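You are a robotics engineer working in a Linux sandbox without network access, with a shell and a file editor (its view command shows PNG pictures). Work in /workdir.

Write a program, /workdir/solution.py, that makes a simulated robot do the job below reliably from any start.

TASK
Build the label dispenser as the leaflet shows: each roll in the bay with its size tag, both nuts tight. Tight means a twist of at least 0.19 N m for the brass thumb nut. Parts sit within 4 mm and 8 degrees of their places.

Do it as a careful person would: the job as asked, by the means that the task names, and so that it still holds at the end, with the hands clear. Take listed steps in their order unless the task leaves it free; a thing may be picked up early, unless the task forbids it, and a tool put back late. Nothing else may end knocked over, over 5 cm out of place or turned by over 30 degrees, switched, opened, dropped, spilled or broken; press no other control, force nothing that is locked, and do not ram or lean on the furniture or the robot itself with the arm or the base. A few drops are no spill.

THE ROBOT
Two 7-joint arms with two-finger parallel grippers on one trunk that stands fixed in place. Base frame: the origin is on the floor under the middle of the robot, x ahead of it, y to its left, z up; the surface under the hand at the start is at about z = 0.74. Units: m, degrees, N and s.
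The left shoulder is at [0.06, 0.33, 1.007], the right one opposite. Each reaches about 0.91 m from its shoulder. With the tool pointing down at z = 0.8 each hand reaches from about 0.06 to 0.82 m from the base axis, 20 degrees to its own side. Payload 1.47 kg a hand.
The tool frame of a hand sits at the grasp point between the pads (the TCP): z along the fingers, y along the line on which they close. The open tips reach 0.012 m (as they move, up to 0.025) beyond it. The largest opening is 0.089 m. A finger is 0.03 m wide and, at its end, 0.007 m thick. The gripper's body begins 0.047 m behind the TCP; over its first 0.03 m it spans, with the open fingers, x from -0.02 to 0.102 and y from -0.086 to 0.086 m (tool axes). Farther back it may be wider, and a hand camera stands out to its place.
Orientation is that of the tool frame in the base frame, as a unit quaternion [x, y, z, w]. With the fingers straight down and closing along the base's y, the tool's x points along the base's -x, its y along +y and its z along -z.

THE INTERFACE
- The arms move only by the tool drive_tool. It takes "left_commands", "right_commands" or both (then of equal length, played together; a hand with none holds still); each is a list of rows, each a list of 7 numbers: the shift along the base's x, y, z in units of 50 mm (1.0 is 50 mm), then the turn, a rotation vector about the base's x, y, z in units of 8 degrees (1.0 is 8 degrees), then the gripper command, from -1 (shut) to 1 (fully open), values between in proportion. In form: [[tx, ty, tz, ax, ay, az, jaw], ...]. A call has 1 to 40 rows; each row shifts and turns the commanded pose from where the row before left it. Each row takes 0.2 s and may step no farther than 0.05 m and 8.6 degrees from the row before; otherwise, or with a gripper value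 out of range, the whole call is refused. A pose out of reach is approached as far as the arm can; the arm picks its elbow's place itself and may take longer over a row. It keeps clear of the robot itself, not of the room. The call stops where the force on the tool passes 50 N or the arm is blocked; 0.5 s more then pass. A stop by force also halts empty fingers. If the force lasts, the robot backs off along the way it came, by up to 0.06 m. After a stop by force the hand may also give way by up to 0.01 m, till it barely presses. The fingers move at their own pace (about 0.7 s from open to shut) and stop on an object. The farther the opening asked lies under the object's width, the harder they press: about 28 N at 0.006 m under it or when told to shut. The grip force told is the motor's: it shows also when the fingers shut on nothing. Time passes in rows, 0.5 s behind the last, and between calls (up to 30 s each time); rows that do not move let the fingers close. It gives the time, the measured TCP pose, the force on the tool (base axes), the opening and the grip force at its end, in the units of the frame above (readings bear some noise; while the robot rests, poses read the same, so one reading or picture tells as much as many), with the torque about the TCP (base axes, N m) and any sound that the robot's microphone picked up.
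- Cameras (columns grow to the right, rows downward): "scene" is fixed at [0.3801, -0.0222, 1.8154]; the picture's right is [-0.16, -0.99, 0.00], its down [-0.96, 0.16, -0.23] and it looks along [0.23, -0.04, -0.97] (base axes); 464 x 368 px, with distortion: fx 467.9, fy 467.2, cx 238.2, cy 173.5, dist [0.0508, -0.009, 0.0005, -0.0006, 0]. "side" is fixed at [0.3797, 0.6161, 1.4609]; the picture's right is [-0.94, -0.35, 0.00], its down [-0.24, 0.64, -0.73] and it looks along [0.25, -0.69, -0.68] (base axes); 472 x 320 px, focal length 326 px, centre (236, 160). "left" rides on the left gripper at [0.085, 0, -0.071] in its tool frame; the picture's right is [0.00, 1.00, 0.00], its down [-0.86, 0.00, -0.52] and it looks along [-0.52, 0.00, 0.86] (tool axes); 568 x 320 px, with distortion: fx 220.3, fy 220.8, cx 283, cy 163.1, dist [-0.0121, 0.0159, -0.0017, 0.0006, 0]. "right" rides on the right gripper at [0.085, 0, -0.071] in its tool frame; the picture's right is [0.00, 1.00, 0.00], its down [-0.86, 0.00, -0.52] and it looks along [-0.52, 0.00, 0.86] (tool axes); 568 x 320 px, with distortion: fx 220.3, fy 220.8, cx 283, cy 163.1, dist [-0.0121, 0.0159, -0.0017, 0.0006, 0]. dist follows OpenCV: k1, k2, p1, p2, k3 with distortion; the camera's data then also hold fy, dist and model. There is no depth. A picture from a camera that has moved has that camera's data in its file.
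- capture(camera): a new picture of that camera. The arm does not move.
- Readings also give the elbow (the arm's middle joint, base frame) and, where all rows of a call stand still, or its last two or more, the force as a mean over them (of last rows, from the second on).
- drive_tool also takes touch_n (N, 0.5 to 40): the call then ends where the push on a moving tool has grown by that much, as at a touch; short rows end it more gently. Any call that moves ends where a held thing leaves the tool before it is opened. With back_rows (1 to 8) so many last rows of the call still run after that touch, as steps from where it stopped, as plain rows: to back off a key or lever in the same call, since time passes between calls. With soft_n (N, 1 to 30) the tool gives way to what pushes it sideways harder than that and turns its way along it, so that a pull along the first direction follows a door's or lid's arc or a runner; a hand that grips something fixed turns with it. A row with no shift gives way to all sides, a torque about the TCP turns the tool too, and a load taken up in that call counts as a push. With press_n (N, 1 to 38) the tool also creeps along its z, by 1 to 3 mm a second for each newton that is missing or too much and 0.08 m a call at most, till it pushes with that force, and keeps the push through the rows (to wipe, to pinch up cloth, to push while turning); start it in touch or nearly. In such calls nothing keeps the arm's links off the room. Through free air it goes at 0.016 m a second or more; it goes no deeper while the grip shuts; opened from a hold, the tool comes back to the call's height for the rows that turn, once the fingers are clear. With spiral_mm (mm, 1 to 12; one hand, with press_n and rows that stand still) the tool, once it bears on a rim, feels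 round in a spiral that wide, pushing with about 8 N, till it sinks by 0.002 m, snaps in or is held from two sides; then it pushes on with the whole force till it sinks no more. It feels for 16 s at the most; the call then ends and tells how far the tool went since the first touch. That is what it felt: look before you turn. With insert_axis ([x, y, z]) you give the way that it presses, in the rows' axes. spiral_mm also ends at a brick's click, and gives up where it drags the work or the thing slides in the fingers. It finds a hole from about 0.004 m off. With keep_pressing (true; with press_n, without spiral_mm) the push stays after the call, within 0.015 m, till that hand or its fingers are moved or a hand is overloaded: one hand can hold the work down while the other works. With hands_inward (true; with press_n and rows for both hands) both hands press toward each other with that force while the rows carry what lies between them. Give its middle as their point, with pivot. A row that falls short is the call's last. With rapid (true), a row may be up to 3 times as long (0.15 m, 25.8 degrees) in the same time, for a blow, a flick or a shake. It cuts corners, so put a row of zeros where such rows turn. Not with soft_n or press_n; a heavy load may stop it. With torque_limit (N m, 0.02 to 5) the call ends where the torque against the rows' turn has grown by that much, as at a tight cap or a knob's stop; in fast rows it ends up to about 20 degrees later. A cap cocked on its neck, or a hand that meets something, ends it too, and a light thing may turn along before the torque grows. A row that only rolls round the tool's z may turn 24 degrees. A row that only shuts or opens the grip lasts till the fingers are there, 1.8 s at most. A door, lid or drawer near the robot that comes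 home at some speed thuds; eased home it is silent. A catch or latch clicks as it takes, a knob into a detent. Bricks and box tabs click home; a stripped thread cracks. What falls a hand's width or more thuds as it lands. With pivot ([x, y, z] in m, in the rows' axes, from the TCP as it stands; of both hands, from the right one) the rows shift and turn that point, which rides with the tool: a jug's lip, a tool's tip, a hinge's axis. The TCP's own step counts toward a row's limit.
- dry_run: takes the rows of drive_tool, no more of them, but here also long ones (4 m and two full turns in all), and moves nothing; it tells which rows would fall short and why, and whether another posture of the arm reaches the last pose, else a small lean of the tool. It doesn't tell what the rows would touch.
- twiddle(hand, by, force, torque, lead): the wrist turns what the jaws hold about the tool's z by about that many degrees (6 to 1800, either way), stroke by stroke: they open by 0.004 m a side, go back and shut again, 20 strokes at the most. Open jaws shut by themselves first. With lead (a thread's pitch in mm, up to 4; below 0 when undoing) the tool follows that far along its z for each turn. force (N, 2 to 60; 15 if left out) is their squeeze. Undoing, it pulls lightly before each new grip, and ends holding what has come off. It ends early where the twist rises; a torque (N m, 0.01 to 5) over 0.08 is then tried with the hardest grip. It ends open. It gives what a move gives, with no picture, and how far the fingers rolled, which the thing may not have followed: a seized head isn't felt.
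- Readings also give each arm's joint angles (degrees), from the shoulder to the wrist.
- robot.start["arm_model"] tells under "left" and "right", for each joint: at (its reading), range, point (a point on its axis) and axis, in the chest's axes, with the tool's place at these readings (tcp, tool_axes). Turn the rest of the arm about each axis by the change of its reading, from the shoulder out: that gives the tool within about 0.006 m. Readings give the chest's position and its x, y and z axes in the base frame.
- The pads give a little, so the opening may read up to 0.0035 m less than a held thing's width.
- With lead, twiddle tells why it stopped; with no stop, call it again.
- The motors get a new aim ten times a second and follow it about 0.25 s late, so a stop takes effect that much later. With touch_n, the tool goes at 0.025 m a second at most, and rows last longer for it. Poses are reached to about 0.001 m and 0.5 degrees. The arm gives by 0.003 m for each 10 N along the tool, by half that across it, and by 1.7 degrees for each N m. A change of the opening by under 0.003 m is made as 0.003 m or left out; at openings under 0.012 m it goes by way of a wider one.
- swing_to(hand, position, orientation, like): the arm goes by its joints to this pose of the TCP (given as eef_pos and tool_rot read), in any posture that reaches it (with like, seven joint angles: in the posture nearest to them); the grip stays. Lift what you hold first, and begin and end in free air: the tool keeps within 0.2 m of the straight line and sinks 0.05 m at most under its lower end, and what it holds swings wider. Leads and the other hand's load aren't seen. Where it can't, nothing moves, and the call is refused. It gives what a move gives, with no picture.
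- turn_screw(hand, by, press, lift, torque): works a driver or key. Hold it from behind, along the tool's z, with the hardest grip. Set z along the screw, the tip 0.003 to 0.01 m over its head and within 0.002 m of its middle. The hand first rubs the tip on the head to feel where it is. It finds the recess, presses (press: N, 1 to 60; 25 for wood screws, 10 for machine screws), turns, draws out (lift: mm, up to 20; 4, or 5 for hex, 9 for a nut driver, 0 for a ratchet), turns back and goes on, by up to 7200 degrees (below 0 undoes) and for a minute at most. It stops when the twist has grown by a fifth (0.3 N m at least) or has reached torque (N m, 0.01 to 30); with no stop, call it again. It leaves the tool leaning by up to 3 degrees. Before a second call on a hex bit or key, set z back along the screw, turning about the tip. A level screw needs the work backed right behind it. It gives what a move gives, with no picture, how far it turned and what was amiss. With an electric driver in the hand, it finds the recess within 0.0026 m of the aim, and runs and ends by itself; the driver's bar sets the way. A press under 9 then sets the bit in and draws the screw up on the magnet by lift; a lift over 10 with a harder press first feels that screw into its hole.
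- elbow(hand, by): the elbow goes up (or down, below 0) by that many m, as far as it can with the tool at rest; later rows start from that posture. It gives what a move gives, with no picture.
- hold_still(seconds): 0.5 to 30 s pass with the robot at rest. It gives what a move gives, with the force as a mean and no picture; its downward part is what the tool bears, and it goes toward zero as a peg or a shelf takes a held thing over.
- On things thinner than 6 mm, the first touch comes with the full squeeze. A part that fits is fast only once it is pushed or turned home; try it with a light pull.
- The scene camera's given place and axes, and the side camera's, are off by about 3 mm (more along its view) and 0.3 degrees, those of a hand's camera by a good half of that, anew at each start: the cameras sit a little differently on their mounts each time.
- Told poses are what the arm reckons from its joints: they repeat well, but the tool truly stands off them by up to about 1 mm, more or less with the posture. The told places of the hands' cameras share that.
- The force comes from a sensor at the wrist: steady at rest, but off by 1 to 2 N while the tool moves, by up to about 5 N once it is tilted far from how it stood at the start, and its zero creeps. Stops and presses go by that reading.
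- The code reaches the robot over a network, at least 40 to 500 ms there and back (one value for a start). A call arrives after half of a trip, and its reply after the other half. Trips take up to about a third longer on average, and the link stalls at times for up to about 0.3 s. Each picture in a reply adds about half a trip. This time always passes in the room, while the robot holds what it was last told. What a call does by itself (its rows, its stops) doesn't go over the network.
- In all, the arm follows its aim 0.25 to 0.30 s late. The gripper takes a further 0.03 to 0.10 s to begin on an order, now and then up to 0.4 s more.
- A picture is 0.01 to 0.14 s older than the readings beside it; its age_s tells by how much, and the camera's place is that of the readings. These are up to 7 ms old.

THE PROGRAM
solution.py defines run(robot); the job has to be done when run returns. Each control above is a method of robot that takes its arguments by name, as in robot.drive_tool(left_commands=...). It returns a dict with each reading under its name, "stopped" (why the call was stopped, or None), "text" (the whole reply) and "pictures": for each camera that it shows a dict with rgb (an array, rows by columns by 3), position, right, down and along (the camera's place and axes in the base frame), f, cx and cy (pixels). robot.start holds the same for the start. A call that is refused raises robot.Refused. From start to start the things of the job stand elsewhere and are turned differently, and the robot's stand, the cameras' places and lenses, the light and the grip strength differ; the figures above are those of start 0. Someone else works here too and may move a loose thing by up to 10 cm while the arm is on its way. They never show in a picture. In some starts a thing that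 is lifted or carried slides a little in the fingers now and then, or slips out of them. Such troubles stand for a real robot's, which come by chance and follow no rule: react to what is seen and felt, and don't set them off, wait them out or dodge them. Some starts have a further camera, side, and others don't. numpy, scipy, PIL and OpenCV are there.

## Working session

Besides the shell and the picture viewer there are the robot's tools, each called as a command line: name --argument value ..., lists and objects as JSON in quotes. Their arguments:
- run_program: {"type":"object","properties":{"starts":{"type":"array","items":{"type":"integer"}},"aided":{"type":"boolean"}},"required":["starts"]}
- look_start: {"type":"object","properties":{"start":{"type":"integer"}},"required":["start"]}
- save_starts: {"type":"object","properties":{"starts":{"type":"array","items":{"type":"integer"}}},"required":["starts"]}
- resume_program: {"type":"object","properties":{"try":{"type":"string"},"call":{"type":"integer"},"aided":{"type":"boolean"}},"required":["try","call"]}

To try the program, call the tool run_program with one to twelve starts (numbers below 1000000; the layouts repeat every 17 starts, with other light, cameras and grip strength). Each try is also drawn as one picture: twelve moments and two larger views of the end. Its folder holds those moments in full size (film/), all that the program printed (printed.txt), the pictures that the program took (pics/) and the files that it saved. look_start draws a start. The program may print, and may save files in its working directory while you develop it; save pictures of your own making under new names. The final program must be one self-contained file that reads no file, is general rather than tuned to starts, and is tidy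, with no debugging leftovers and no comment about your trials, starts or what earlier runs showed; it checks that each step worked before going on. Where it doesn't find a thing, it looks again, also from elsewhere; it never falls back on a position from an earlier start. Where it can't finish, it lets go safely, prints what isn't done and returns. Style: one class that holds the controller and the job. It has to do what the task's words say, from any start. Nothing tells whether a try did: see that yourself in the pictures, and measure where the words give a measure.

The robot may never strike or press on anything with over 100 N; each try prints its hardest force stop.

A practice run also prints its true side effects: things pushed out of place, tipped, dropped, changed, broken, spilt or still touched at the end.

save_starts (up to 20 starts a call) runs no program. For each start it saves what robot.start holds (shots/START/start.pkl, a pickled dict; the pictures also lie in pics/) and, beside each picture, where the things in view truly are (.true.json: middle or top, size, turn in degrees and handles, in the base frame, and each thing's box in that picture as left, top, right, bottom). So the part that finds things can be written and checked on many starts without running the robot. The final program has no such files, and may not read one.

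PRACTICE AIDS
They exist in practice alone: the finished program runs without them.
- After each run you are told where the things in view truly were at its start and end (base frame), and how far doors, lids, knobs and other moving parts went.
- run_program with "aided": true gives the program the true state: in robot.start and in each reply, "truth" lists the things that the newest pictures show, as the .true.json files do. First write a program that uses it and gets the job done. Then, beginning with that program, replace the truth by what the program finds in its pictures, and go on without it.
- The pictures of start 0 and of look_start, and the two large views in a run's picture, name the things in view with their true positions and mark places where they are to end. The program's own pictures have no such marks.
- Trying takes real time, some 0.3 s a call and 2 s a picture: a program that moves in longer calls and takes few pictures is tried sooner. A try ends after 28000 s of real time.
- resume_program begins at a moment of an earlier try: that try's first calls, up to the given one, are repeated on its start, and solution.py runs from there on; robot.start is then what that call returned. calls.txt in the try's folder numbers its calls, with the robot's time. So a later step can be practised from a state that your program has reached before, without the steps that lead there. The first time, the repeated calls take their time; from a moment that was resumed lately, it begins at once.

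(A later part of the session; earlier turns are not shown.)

View /workdir/v/a.png

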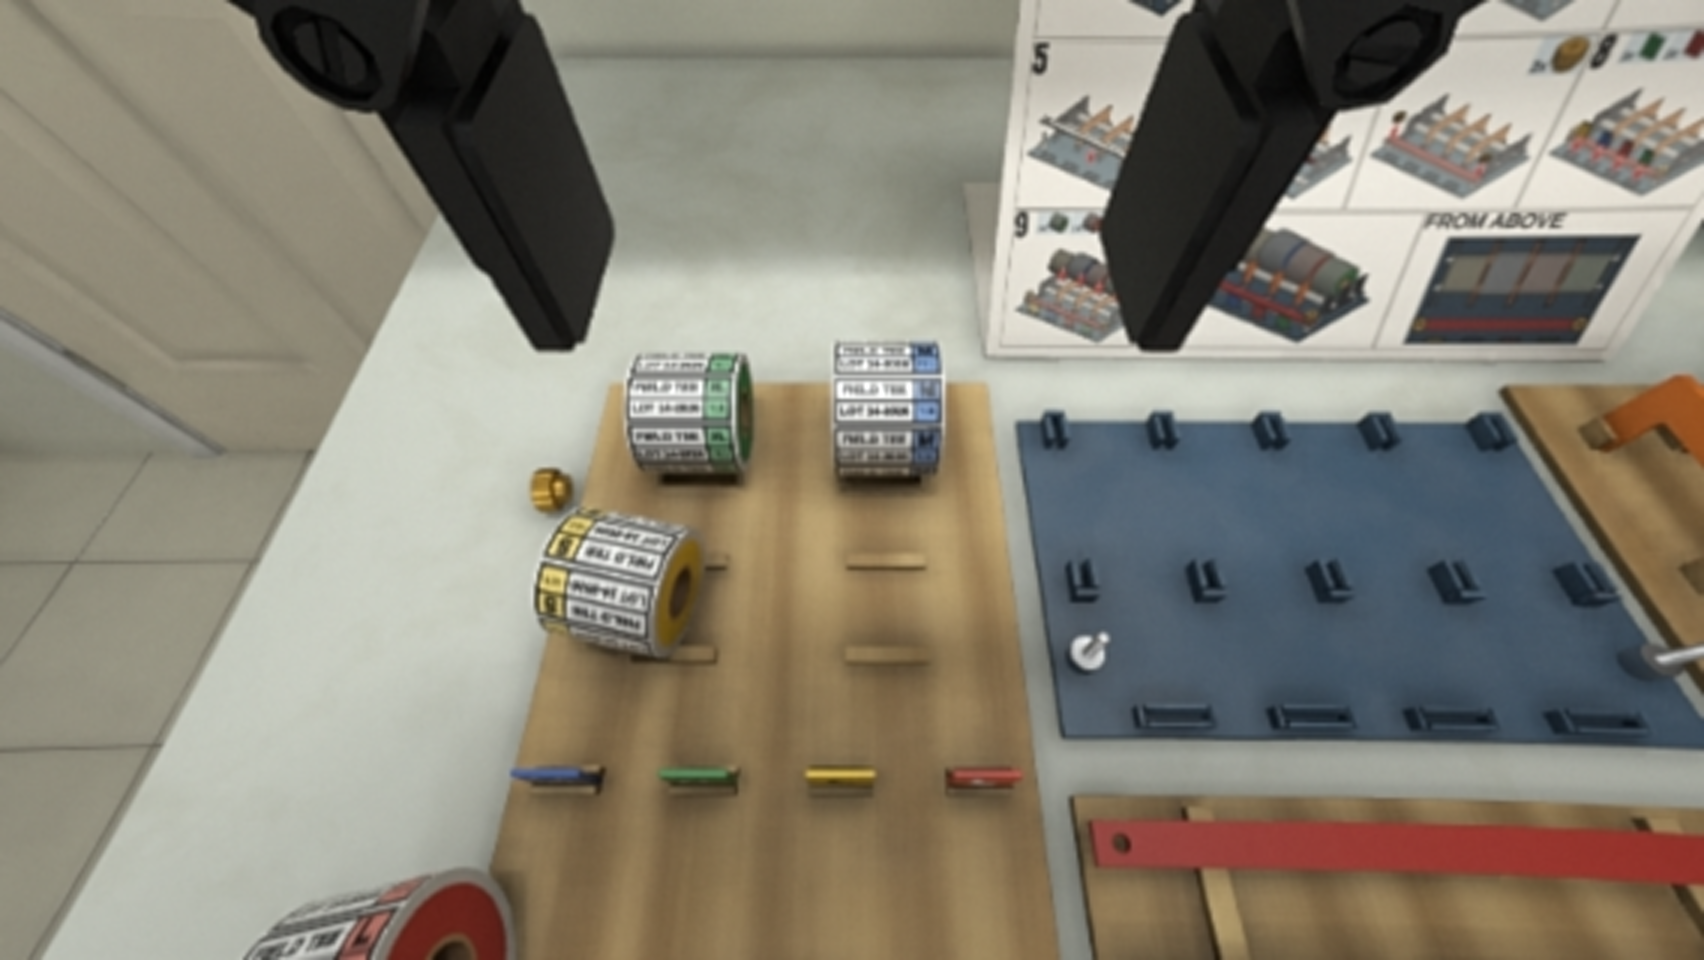

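View /workdir/v/b.png

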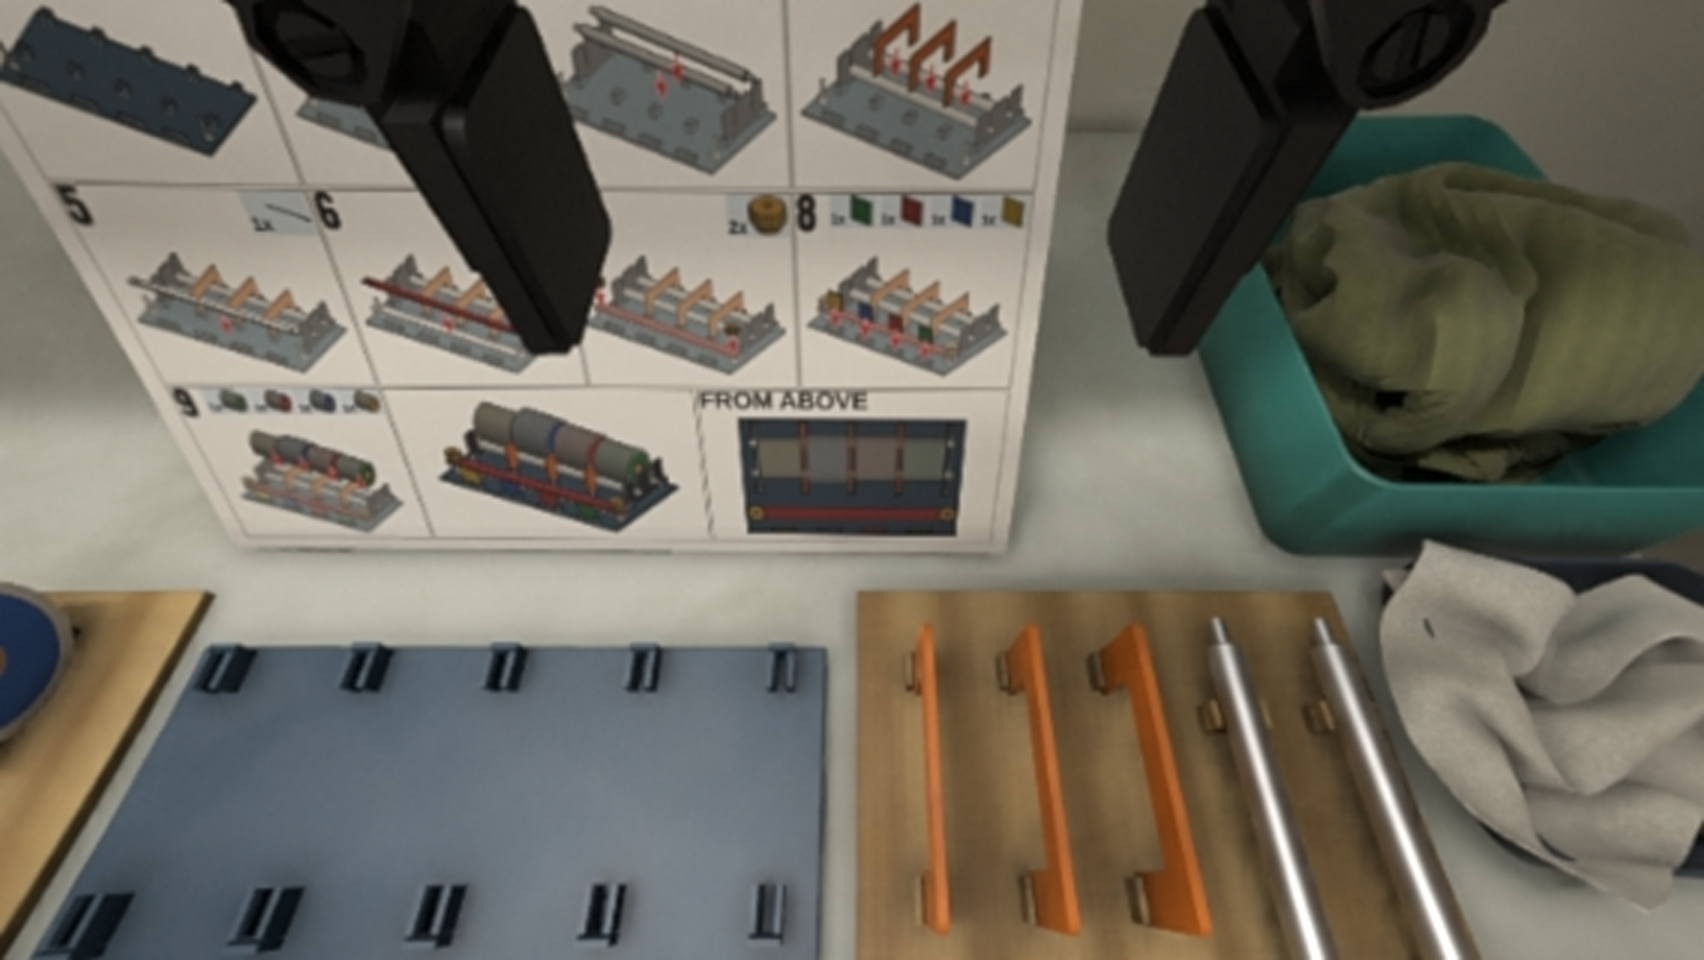

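```bash
cd /workdir; cat > lib0.py <<'E'
import numpy as np, pickle, cv2, os, time
from scipy.spatial.transform import Rotation as Rot
DOWN=np.diag([-1.,1,-1])
def ori(yaw=0,pitch=0,roll=0):
    # pitch>0: fingers point forward
    return Rot.from_euler('z',yaw,degrees=True).as_matrix()@Rot.from_euler('y',-pitch,degrees=True).as_matrix()@Rot.from_euler('x',roll,degrees=True).as_matrix()@DOWN
class X:
    def __init__(s,robot):
        s.r=robot; s.st=dict(robot.start); s.jaw={'left':1.,'right':1.}; s.shots=[]
    def pose(s,h): return np.array(s.st[h+'_eef_pos']),Rot.from_quat(s.st[h+'_tool_rot']).as_matrix()
    def upd(s,r):
        s.st.update(r); return r
    def move(s,h,p=None,R=None,w=None,step=0.04,hold=1,**kw):
        p0,R0=s.pose(h)
        p=p0 if p is None else np.array(p,float); R=R0 if R is None else R
        if w is not None: s.jaw[h]=float(np.clip(w/0.089*2-1,-1,1))
        rv=Rot.from_matrix(R@R0.T).as_rotvec(degrees=True); d=p-p0
        n=int(max(1,np.ceil(np.linalg.norm(d)/step),np.ceil(np.linalg.norm(rv)/8)))
        rows=[[*(d/n/0.05),*(rv/n/8),s.jaw[h]]]*n+[[0]*6+[s.jaw[h]]]*hold
        rows=[[float(v) for v in r] for r in rows]
        while rows:
            r=s.upd(s.r.drive_tool(**{h+'_commands':rows[:40]},**kw)); rows=rows[40:]
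            if r['stopped']: print('STOP',r['stopped']); break
        p1,R1=s.pose(h)
        print(h,'t',r['time_s'],'err',np.round((p1-p)*1000,1),np.round(Rot.from_matrix(R1@R.T).as_rotvec(degrees=True),1),'F',r[h+'_wrist_force'],'T',r[h+'_torque'],'w',r[h+'_opening'],r[h+'_grasp_force'],'q',r[h+'_joint angles'],list(r.get('pictures',{})))
        return r
    def snap(s,cam,name=''):
        r=s.upd(s.r.capture(camera=cam))
        d=dict(r['pictures'][cam]); d['name']=name; d['cam']=cam
        d['st']={k:v for k,v in r.items() if k not in('pictures',)}
        s.shots.append(d); return d
    def save(s): pickle.dump(s.shots,open('shots.pkl','wb'))
    def view(s,h,target,dist,yaw=0,pitch=0,roll=0,name=''):
        R=ori(yaw,pitch,roll)
        c=np.array(target)-dist*(R@[-.518,0,.855])
        s.move(h,c-R@[.085,0,-.071],R); return s.snap(h,name)
E
cat lib0.py > solution.py; cat >> solution.py <<'E'
def run(robot):
    print(os.getcwd(),os.listdir('.'),[a for a in dir(robot) if a[0]!='_'])
    x=X(robot); B=np.array([.5,0,0])
    r=x.move('left',[.35,.4,1.05],ori()); print(r['text'])
    h='right'
    for y in (.08,0,-.08):
      for z,xx in((.95,.25),(.87,.19),(.80,.14)):
        x.view(h,B+[xx,y,z],.2,pitch=15,name='leaf')
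    x.move(h,[.45,-.1,1.0],ori())
    x.view(h,B+[0,0,.745],.25,name='base')
    x.view(h,B+[0,0,.745],.22,pitch=-25,name='base')
    for y in (.1,0,-.1):
        x.view(h,B+[-0.05,y,.745],.17,name='base')
        x.view(h,B+[0.04,y,.745],.16,pitch=-20,name='base')
    x.view(h,B+[-0.16,-.08,.745],.17,name='strips')
    x.view(h,B+[-0.16,0.08,.745],.17,name='strips')
    x.move(h,[.45,-.2,.95],ori())
    x.view(h,B+[-.115,-.22,.775],.17,name='cheek')
    x.view(h,B+[.035,-.245,.775],.17,name='div')
    x.view(h,B+[-.04,-.37,.775],.22,name='roller')
    x.view(h,B+[-.04,-.37,.775],.22,yaw=90,name='roller')
    x.view(h,B+[-.115,-.245,.775],.17,yaw=90,name='cheek')
    x.view(h,B+[.035,-.29,.775],.17,yaw=90,name='div')
    x.view(h,B+[0,-.1,.75],.19,yaw=90,name='base')
    x.view(h,B+[0,0,.75],.25,yaw=90,name='base')
    x.move(h,[.4,-.35,1.0],ori())
    h='left'
    x.view(h,B+[-.115,.3,.765],.17,name='tags')
    x.view(h,B+[-.115,.3,.765],.25,name='tags')
    x.view(h,B+[0.02,.3,.785],.22,name='rolls')
    x.view(h,B+[-.18,.3,.765],.15,name='nuts')
    x.view(h,B+[-.18,.3,.765],.15,yaw=-90,name='nuts')
    x.view(h,B+[0.02,.3,.785],.22,yaw=-90,name='rolls')
    x.view(h,B+[-.05,.13,.765],.16,yaw=-90,name='base')
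    x.save()
E
```

```text
(no output)
```

run_program --starts '[5]' --aided true

```text
start 5: the program ran to its end; ended at 72 s after 72 calls; force stops 0; side effects: none; picture: runs/003_start5/film.png
truly, at the start (base frame, m): dispenser base middle [0.5, 0.0, 0.762], turned -90.0 degrees; notched cheek middle [0.385, -0.2, 0.775], turned -90.0 degrees; notched cheek middle [0.385, -0.245, 0.775], turned -90.0 degrees; roll divider middle [0.535, -0.2, 0.775], turned -90.0 degrees; roll divider middle [0.535, -0.245, 0.775], turned -90.0 degrees; roll divider middle [0.535, -0.29, 0.775], turned -90.0 degrees; bed roller middle [0.46, -0.345, 0.764], turned 0.0 degrees; bed roller middle [0.46, -0.395, 0.764], turned 0.0 degrees; small size roll middle [0.47, 0.35, 0.78], turned -90.0 degrees; small size tag middle [0.385, 0.263, 0.764], turned -90.0 degrees; medium size roll middle [0.575, 0.24, 0.786], turned -90.0 degrees; medium size tag middle [0.385, 0.391, 0.764], turned -90.0 degrees; large size roll middle [0.47, 0.24, 0.784], turned -90.0 degrees; large size tag middle [0.385, 0.199, 0.764], turned -90.0 degrees; extra large size roll middle [0.575, 0.35, 0.782], turned -90.0 degrees; extra large size tag middle [0.385, 0.327, 0.764], turned -90.0 degrees
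truly, at the end (base frame, m): dispenser base middle [0.5, 0.0, 0.762], turned -90.0 degrees; notched cheek middle [0.385, -0.2, 0.775], turned -90.0 degrees; notched cheek middle [0.385, -0.245, 0.775], turned -90.0 degrees; roll divider middle [0.535, -0.2, 0.775], turned -90.0 degrees; roll divider middle [0.535, -0.245, 0.775], turned -90.0 degrees; roll divider middle [0.535, -0.29, 0.775], turned -90.0 degrees; bed roller middle [0.46, -0.345, 0.764], turned 0.0 degrees; bed roller middle [0.46, -0.395, 0.764], turned 0.0 degrees; small size roll middle [0.47, 0.35, 0.78], turned -90.0 degrees; small size tag middle [0.385, 0.263, 0.764], turned -90.0 degrees; medium size roll middle [0.575, 0.24, 0.786], turned -90.0 degrees; medium size tag middle [0.385, 0.391, 0.764], turned -90.0 degrees; large size roll middle [0.47, 0.24, 0.784], turned -90.0 degrees; large size tag middle [0.385, 0.199, 0.764], turned -90.0 degrees; extra large size roll middle [0.575, 0.35, 0.782], turned -90.0 degrees; extra large size tag middle [0.385, 0.327, 0.764], turned -90.0 degrees
.2] F [0.1, -0.1, 0.2] T [0.0, 0.01, 0.0] w 0.0889 0.0 q [27.8, -13.9, -9.1, 152.9, -3.2, 40.8, -158.9] []
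right t 44.8 err [ 0.1 -0.2 -0.3] [ 0.1  0.3 -0.3] F [0.2, -0.1, 0.1] T [0.01, 0.03, 0.0] w 0.0889 0.0 q [23.3, 11.4, -13.5, 124.0, 4.0, 45.2, -172.5] []
right t 48.7 err [-0.5 -0.8  0.2] [-0.3 -0.3  0.2] F [-0.1, 0.0, 0.2] T [-0.01, -0.02, 0.0] w 0.0889 0.1 q [-104.8, 52.0, 108.0, 139.5, -52.6, 71.8, -145.3] []
right t 51.1 err [-13.5  14.9   0.5] [ -0.2  -0.2 -44.5] F [0.2, 0.3, 0.2] T [-0.03, 0.03, 0.0] w 0.0889 0.0 q [-72.7, 117.7, 126.4, 132.0, -89.8, 134.7, -175.5] []
right t 52.1 err [  58.5 -131.    43.2] [ -0.3  -0.3 -43.5] F [0.2, 0.1, 0.0] T [-0.02, 0.03, 0.0] w 0.0889 0.1 q [-72.5, 117.5, 126.3, 132.6, -89.2, 134.6, -175.4] []
right t 53.1 err [-91.3 -85.3  43.4] [  0.2   0.3 -43.5] F [0.0, -0.2, 0.2] T [0.03, 0.0, 0.0] w 0.0889 0.0 q [-72.4, 117.6, 126.4, 132.1, -88.8, 134.5, -175.3] []
right t 54.1 err [ -53.  -243.8   48. ] [ -0.1   0.4 -40.8] F [0.2, 0.4, 0.2] T [-0.03, 0.01, 0.02] w 0.0889 0.1 q [-69.5, 117.7, 125.7, 132.1, -89.2, 134.2, -175.2] []
right t 56.3 err [ -38.7 -214.7   -1.4] [ -0.2   0.3 -28.4] F [0.3, 0.0, 0.1] T [0.0, 0.05, 0.0] w 0.0889 0.0 q [-52.0, 117.8, 127.1, 128.5, -92.2, 135.3, -175.4] []
right t 59.7 err [0.6 1.5 0.2] [-0.5  0.   0.1] F [0.2, 0.3, 0.0] T [-0.05, 0.04, 0.0] w 0.0889 0.0 q [-73.4, 95.6, 133.7, 128.1, -64.5, 127.3, -119.0] []
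left t 61.7 err [ 0.1  0.4 -0.2] [0.  0.1 0. ] F [-0.1, 0.0, 0.5] T [0.01, -0.02, 0.0] w 0.0889 0.1 q [62.6, -28.6, -60.1, 154.6, -35.1, 46.4, -148.4] []
left t 63.3 err [0.3 0.3 0.2] [ 0.  -0.1  0. ] F [0.0, 0.1, 0.2] T [-0.01, 0.0, 0.0] w 0.0889 0.0 q [53.3, -47.4, -44.1, 155.8, -34.1, 66.3, -144.8] []
left t 65.1 err [ 0.2 -0.6 -0.2] [0. 0. 0.] F [0.0, 0.2, 0.6] T [-0.02, 0.0, 0.0] w 0.0889 0.1 q [86.9, -15.0, -80.1, 130.4, -18.4, 53.7, -161.8] []
left t 67.1 err [ 0.1 -0.3  0.2] [ 0.  -0.1 -0.1] F [0.3, -0.3, 0.4] T [0.05, 0.04, 0.0] w 0.0889 0.0 q [52.7, -37.0, -53.5, 165.2, -41.4, 47.0, -143.6] []
left t 69.7 err [2.2 0.5 0.3] [ 0.2  0.2 27.9] F [0.0, -0.4, 0.8] T [0.08, 0.0, 0.0] w 0.0889 0.1 q [89.1, -115.8, -73.5, 159.8, -84.0, 120.0, -175.4] []
left t 70.7 err [-194.3  -36.3  -76.8] [ 0.5  0.2 27.5] F [0.2, -0.1, 0.5] T [0.02, 0.02, -0.01] w 0.0889 0.0 q [90.2, -115.1, -72.9, 158.9, -83.6, 119.9, -175.5] []
left t 71.9 err [-90.2 117.1  -3.4] [ 0.8  0.  20.6] F [0.0, -0.2, 0.5] T [0.04, 0.0, 0.0] w 0.0889 0.1 q [107.0, -115.5, -71.6, 150.8, -87.4, 121.8, -175.0] []
```

```bash
cd /workdir; ls runs/003_start5 runs/003_start5/*/ | head -30; head -45 runs/003_start5/printed.txt | cut -c1-220; head -5 runs/003_start5/calls.txt | cut -c1-300
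```

```text
runs/003_start5:
calls.txt
film
film.png
pics
printed.txt
shots.pkl
solution.py

runs/003_start5/film/:
00_0s.png
01_6s.png
02_11s.png
03_22s.png
04_27s.png
05_33s.png
06_39s.png
07_45s.png
08_51s.png
09_62s.png
10_67s.png
11_72s.png

runs/003_start5/pics/:
000_left.json
000_left.png
000_right.json
000_right.png
000_scene.json
000_scene.png
/workdir/runs/003_start5 ['.link', 'solution.py', 'printed.txt', 'pics'] ['Refused', 'start']
left t 1.6 err [-0.6 -0.2 -0.7] [0. 0. 0.] F [0.0, -0.1, 0.3] T [0.01, -0.01, 0.0] w 0.0889 0.1 q [47.2, -52.1, -39.2, 133.0, -29.9, 91.6, -160.3] []
time_s: 1.6
left_eef_pos: [0.3494, 0.3998, 1.0493]
left_tool_rot: [0.0, 1.0, 0.0, 0.0]
left_wrist_force: [0.0, -0.1, 0.3]
left_torque: [0.01, -0.01, 0.0]
left_opening: 0.0889
left_grasp_force: 0.1
left_joint angles: [47.2, -52.1, -39.2, 133.0, -29.9, 91.6, -160.3]
left_elbow: [-0.056, 0.5039, 1.219]
right_eef_pos: [0.3764, -0.1077, 1.0694]
right_tool_rot: [-0.001, 1.0, -0.001, 0.0]
right_wrist_force: [0.0, 0.0, -0.2]
right_torque: [0.01, 0.0, 0.0]
right_opening: 0.0889
right_grasp_force: 0.0
right_joint angles: [48.3, -18.3, -11.1, 118.3, -3.6, 79.8, -141.7]
right_elbow: [0.0392, -0.3689, 1.301]
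left joints allow a turn about the tool's z of: [70.0, -360.0]
chest position: [-0.0001, 0.0, 1.0071]
chest axes: [[1.0, 0.0001, 0.0], [-0.0001, 1.0, 0.0], [0.0, 0.0, 1.0]]
right t 4.2 err [-44.6 -26.5   3.1] [ 0.   2.  -0.1] F [0.2, -0.2, -0.1] T [0.03, 0.03, 0.02] w 0.0889 0.0 q [37.2, 56.8, -10.5, 21.4, 1.9, 91.2, -147.4] []
right t 5.9 err [-0.8  0.4 -0.4] [-0.1  0.1 -0.1] F [0.0, 0.1, 0.0] T [-0.02, 0.0, 0.0] w 0.0889 0.1 q [43.0, 43.4, -9.4, 59.7, -2.8, 65.3, -142.1] []
right t 7.5 err [ 0.4 -0.3 -0.3] [-0.1  0.1 -0.1] F [-0.1, 0.1, -0.1] T [-0.02, -0.02, 0.0] w 0.0889 0.1 q [46.8, 36.1, -9.1, 83.1, -5.6, 49.7, -136.7] []
right t 9.7 err [ 0.   0.2 -0.5] [ 0.4 -0.1  0.5] F [0.3, 0.1, -0.3] T [0.0, 0.03, 0.0] w 0.0889 0.1 q [32.1, 51.9, -8.9, 31.9, 0.6, 82.9, -153.1] []
right t 11.3 err [0.4 0.1 0.6] [-0.1 -0.1 -0.1] F [0.2, 0.1, -0.3] T [-0.02, 0.01, 0.01] w 0.0889 0.1 q [38.6, 31.3, -9.4, 79.4, -3.6, 56.8, -147.1] []
right t 12.9 err [-0.2  0.1  0.3] [-0.1 -0.1 -0.1] F [0.2, 0.0, -0.2] T [0.0, 0.01, 0.0] w 0.0889 0.1 q [44.0, 26.6, -11.7, 98.7, -4.8, 42.8, -142.7] []
right t 15.3 err [-0.1  0.   0.3] [ 0.   0.1 -0.1] F [0.1, -0.2, 0.0] T [0.03, 0.01, 0.01] w 0.0889 0.0 q [29.0, 35.6, -10.1, 59.9, 0.5, 71.1, -158.6] []
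right t 16.9 err [ 0.2 -0.7 -0.7] [ 0.  -0.1 -0.1] F [0.1, -0.2, 0.0] T [0.03, 0.02, 0.02] w 0.0889 0.1 q [35.1, 23.3, -12.3, 92.2, -1.7, 51.4, -154.7] []
right t 18.4 err [-0.4  0.2  0.3] [ 0.1 -0.1  0.4] F [0.1, -0.1, -0.3] T [0.0, 0.0, 0.01] w 0.0889 0.1 q [37.3, 19.2, -11.5, 109.8, -4.7, 38.0, -150.0] []
right t 20.4 err [0.6 0.4 0.3] [0.1 0.  0.1] F [0.1, -0.1, 0.2] T [0.01, 0.0, 0.01] w 0.0889 0.1 q [38.3, -4.3, -7.6, 116.2, -0.5, 68.0, -149.2] []
right t 22.2 err [-0.3 -0.5 -0.7] [ 0.   0.1 -0.5] F [0.0, -0.3, -0.1] T [0.04, 0.0, 0.01] w 0.0889 0.1 q [46.2, 13.6, -6.8, 113.8, 2.0, 52.8, -141.3] []
right t 24.0 err [-0.4  0.7  0.3] [-0.1 -0.2  0.2] F [0.3, -0.1, 0.0] T [0.01, 0.03, 0.0] w 0.0889 0.1 q [32.7, 43.9, -3.7, 69.6, 14.4, 88.7, -153.8] []
right t 25.9 err [ 0.3 -0.5  0.3] [0.1 0.2 0.1] F [0.2, 0.0, -0.1] T [0.02, 0.03, 0.0] w 0.0889 0.0 q [51.9, 30.5, -4.6, 100.7, 3.4, 49.0, -134.3] []
right t 27.5 err [-6.7 -0.6  0.9] [-0.2 -1.2  0. ] F [0.0, -0.5, -0.1] T [0.07, 0.0, 0.0] w 0.0889 0.1 q [36.5, 73.8, 0.3, 25.4, 10.7, 96.1, -143.7] []
right t 29.6 err [-0.4  0.3 -1. ] [0.3 0.1 0. ] F [0.0, 0.2, -0.1] T [-0.02, 0.01, -0.01] w 0.0889 0.0 q [41.8, 18.9, -1.5, 118.9, 1.3, 42.0, -140.5] []
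right t 31.3 err [ 0.4 -0.5  0.9] [-0.2  0.1  0. ] F [0.0, 0.0, 0.1] T [0.01, -0.01, 0.0] w 0.0889 0.1 q [29.7, 51.9, -0.5, 64.8, 10.0, 81.3, -153.7] []
right t 33.1 err [-0.2  0.2 -0.4] [ 0.3 -0.2  0.1] F [0.2, 0.1, 0.1] T [0.0, 0.02, -0.01] w 0.0889 0.1 q [34.1, 9.6, -3.4, 132.3, 1.2, 37.8, -150.4] []
right t 34.6 err [ 0.1 -0.8 -0.3] [-0.3  0.1  0.2] F [-0.1, -0.3, 0.1] T [0.05, -0.02, -0.02] w 0.0889 0.0 q [24.5, 41.9, -4.0, 82.2, 9.8, 75.3, -163.2] []
right t 36.8 err [-0.1  1.   0.5] [ 0.  -0.2 -0.2] F [0.1, 0.0, 0.2] T [-0.01, 0.01, 0.0] w 0.0889 0.1 q [38.9, -3.1, 3.4, 148.0, 0.1, 34.8, -137.6] []
right t 38.6 err [ 0.1  0.1 -0.2] [0.2 0.3 0.2] F [0.3, -0.2, 0.1] T [0.01, 0.02, 0.0] w 0.0889 0.0 q [49.6, 16.9, 6.5, 122.0, -2.3, 41.3, -122.7] []
right t 41.4 err [ 0.9 -0.4  0.1] [-0.1 -0.3 -0.3] F [0.4, 0.2, 0.1] T [-0.03, 0.06, 0.01] w 0.0889 0.0 q [28.1, -10.2, -9.2, 130.7, -2.1, 59.2, -159.6] []
right t 43.0 err [-0.   0.9 -0.4] [ 0.1 -0.1  0.2] F [0.1, -0.1, 0.2] T [0.0, 0.01, 0.0] w 0.0889 0.0 q [27.8, -13.9, -9.1, 152.9, -3.2, 40.8, -158.9] []
right t 44.8 err [ 0.1 -0.2 -0.3] [ 0.1  0.3 -0.3] F [0.2, -0.1, 0.1] T [0.01, 0.03, 0.0] w 0.0889 0.0 q [23.3, 11.4, -13.5, 124.0, 4.0, 45.2, -172.5] []
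1 1.6 s drive_tool
2 4.2 s drive_tool
3 4.3 s capture
4 5.9 s drive_tool
5 6.0 s capture
```

```bash
cd /workdir; cat > sheet.py <<'E'
import sys,pickle,cv2,numpy as np
# sheet.py run out scale cols idx...
a=sys.argv
S=pickle.load(open(a[1]+'/shots.pkl','rb')); s=float(a[3]); c=int(a[4])
ims=[]
for k in a[5:]:
    crop=None
    if ':' in k: k,cr=k.split(':'); crop=list(map(int,cr.split(',')))
    d=S[int(k)]; im=d['rgb'][:,:,::-1]
    if d['cam'] in('left','right'): im=im[::-1,::-1]
    if crop: im=im[crop[1]:crop[3],crop[0]:crop[2]]
    im=cv2.resize(np.ascontiguousarray(im),None,fx=s,fy=s,interpolation=cv2.INTER_CUBIC)
    cv2.putText(im,k+' '+d['name'],(5,20),0,.6,(0,255,255),2); ims.append(im)
H=max(i.shape[0] for i in ims);W=max(i.shape[1] for i in ims)
ims=[cv2.copyMakeBorder(i,0,H-i.shape[0],0,W-i.shape[1],0) for i in ims]
while len(ims)%c: ims.append(ims[0]*0)
cv2.imwrite(a[2],np.vstack([np.hstack(ims[i:i+c]) for i in range(0,len(ims),c)]))
E
python3 sheet.py runs/003_start5 v/a.png 2.2 2 1:110,0,460,260 4:110,0,460,260 7:110,0,460,260 5:110,0,460,260 2:110,0,460,260 8:110,0,460,260
```

```text
(no output)
```

View /workdir/v/a.png

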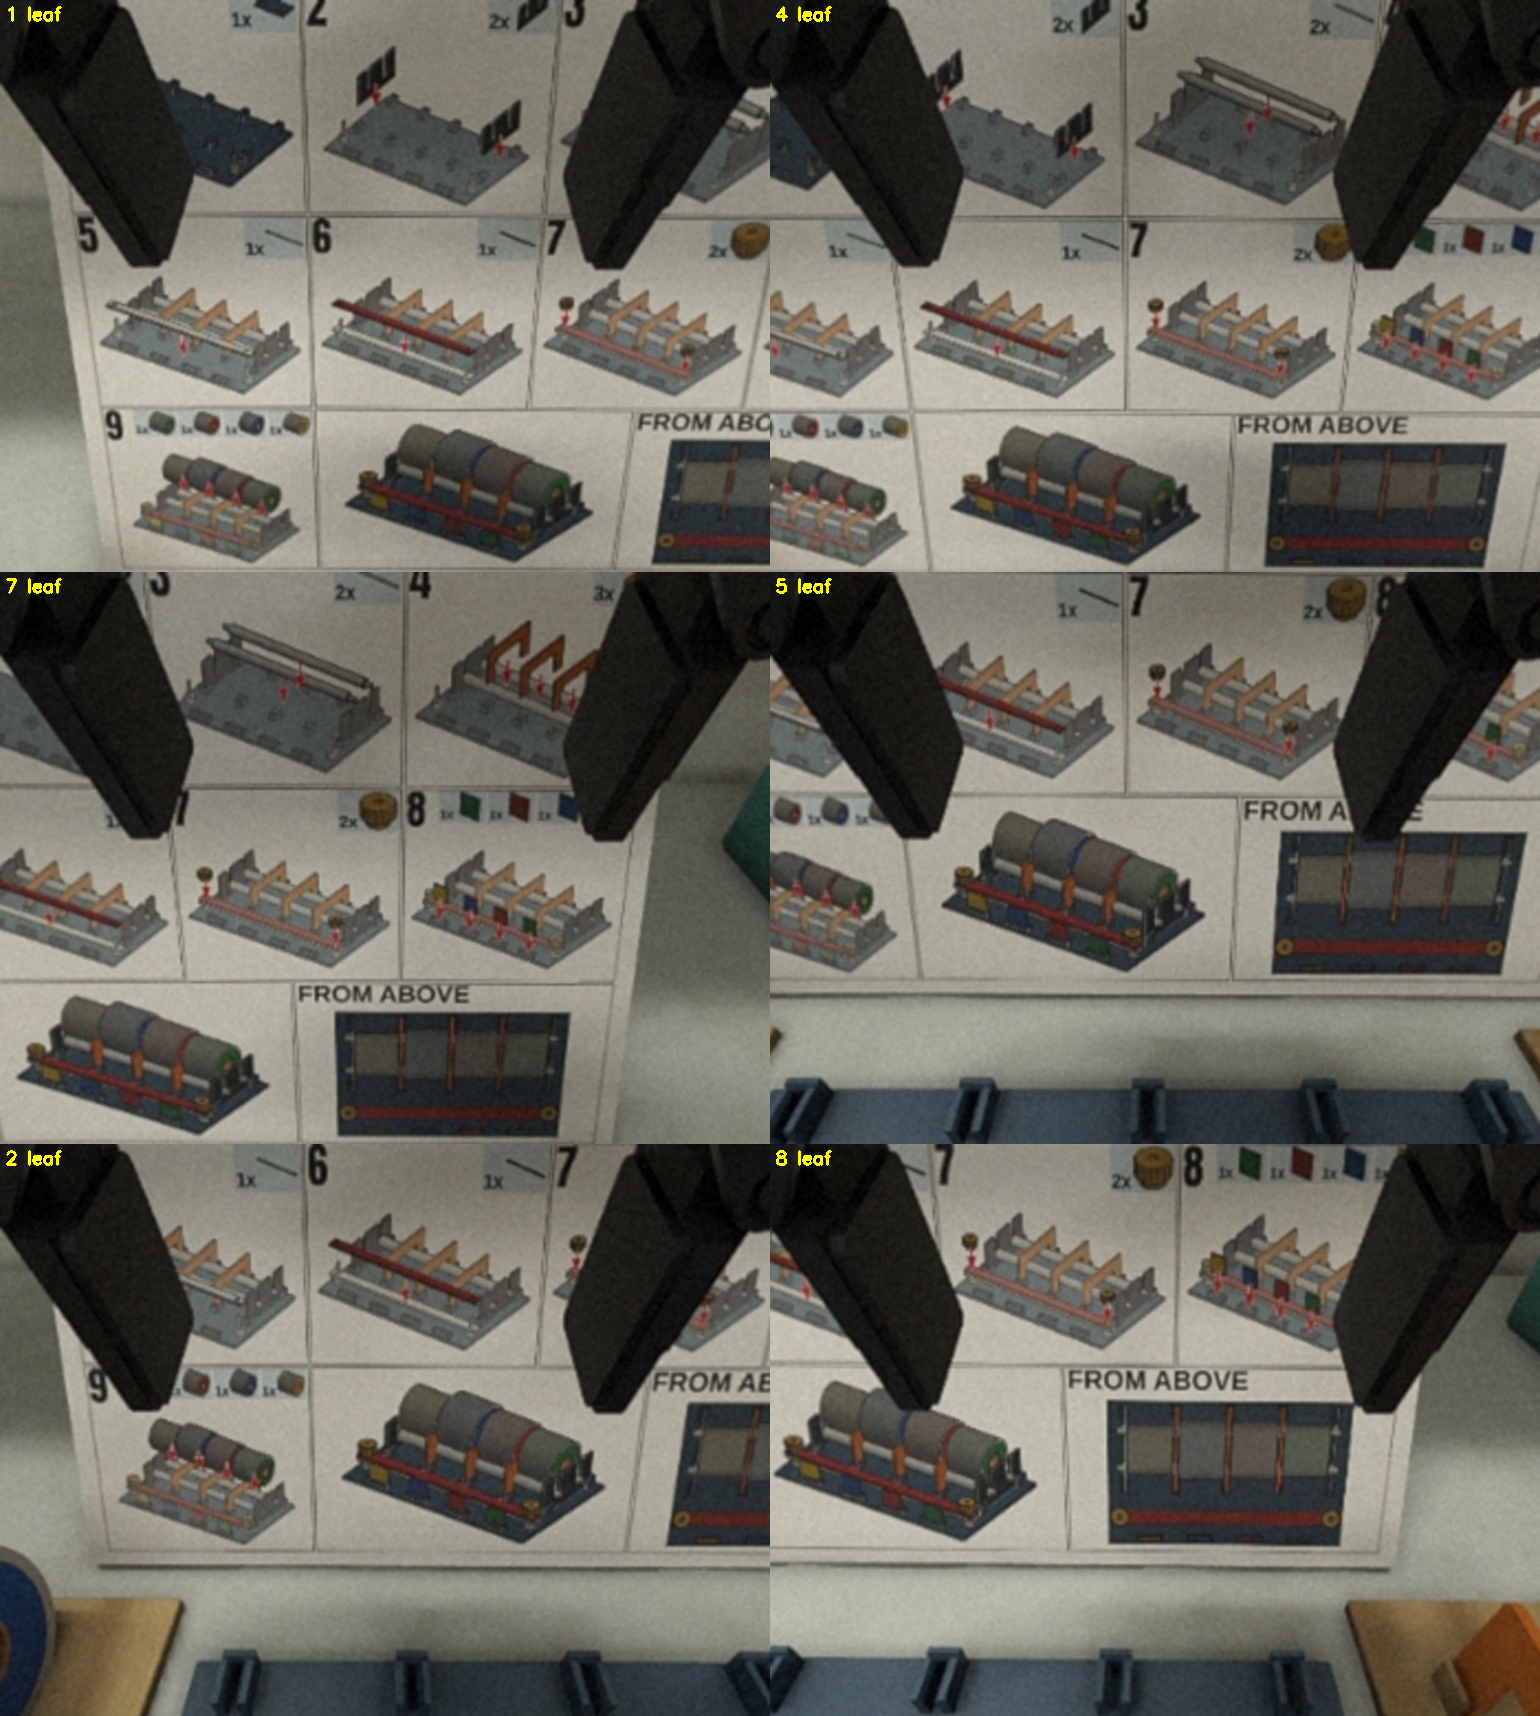

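```bash
cd /workdir; python3 sheet.py runs/003_start5 v/a.png 1.7 2 9 10 11 12 13 14; python3 sheet.py runs/003_start5 v/b.png 1.7 2 17 18 19 20 21 22
```

```text
(no output)
```

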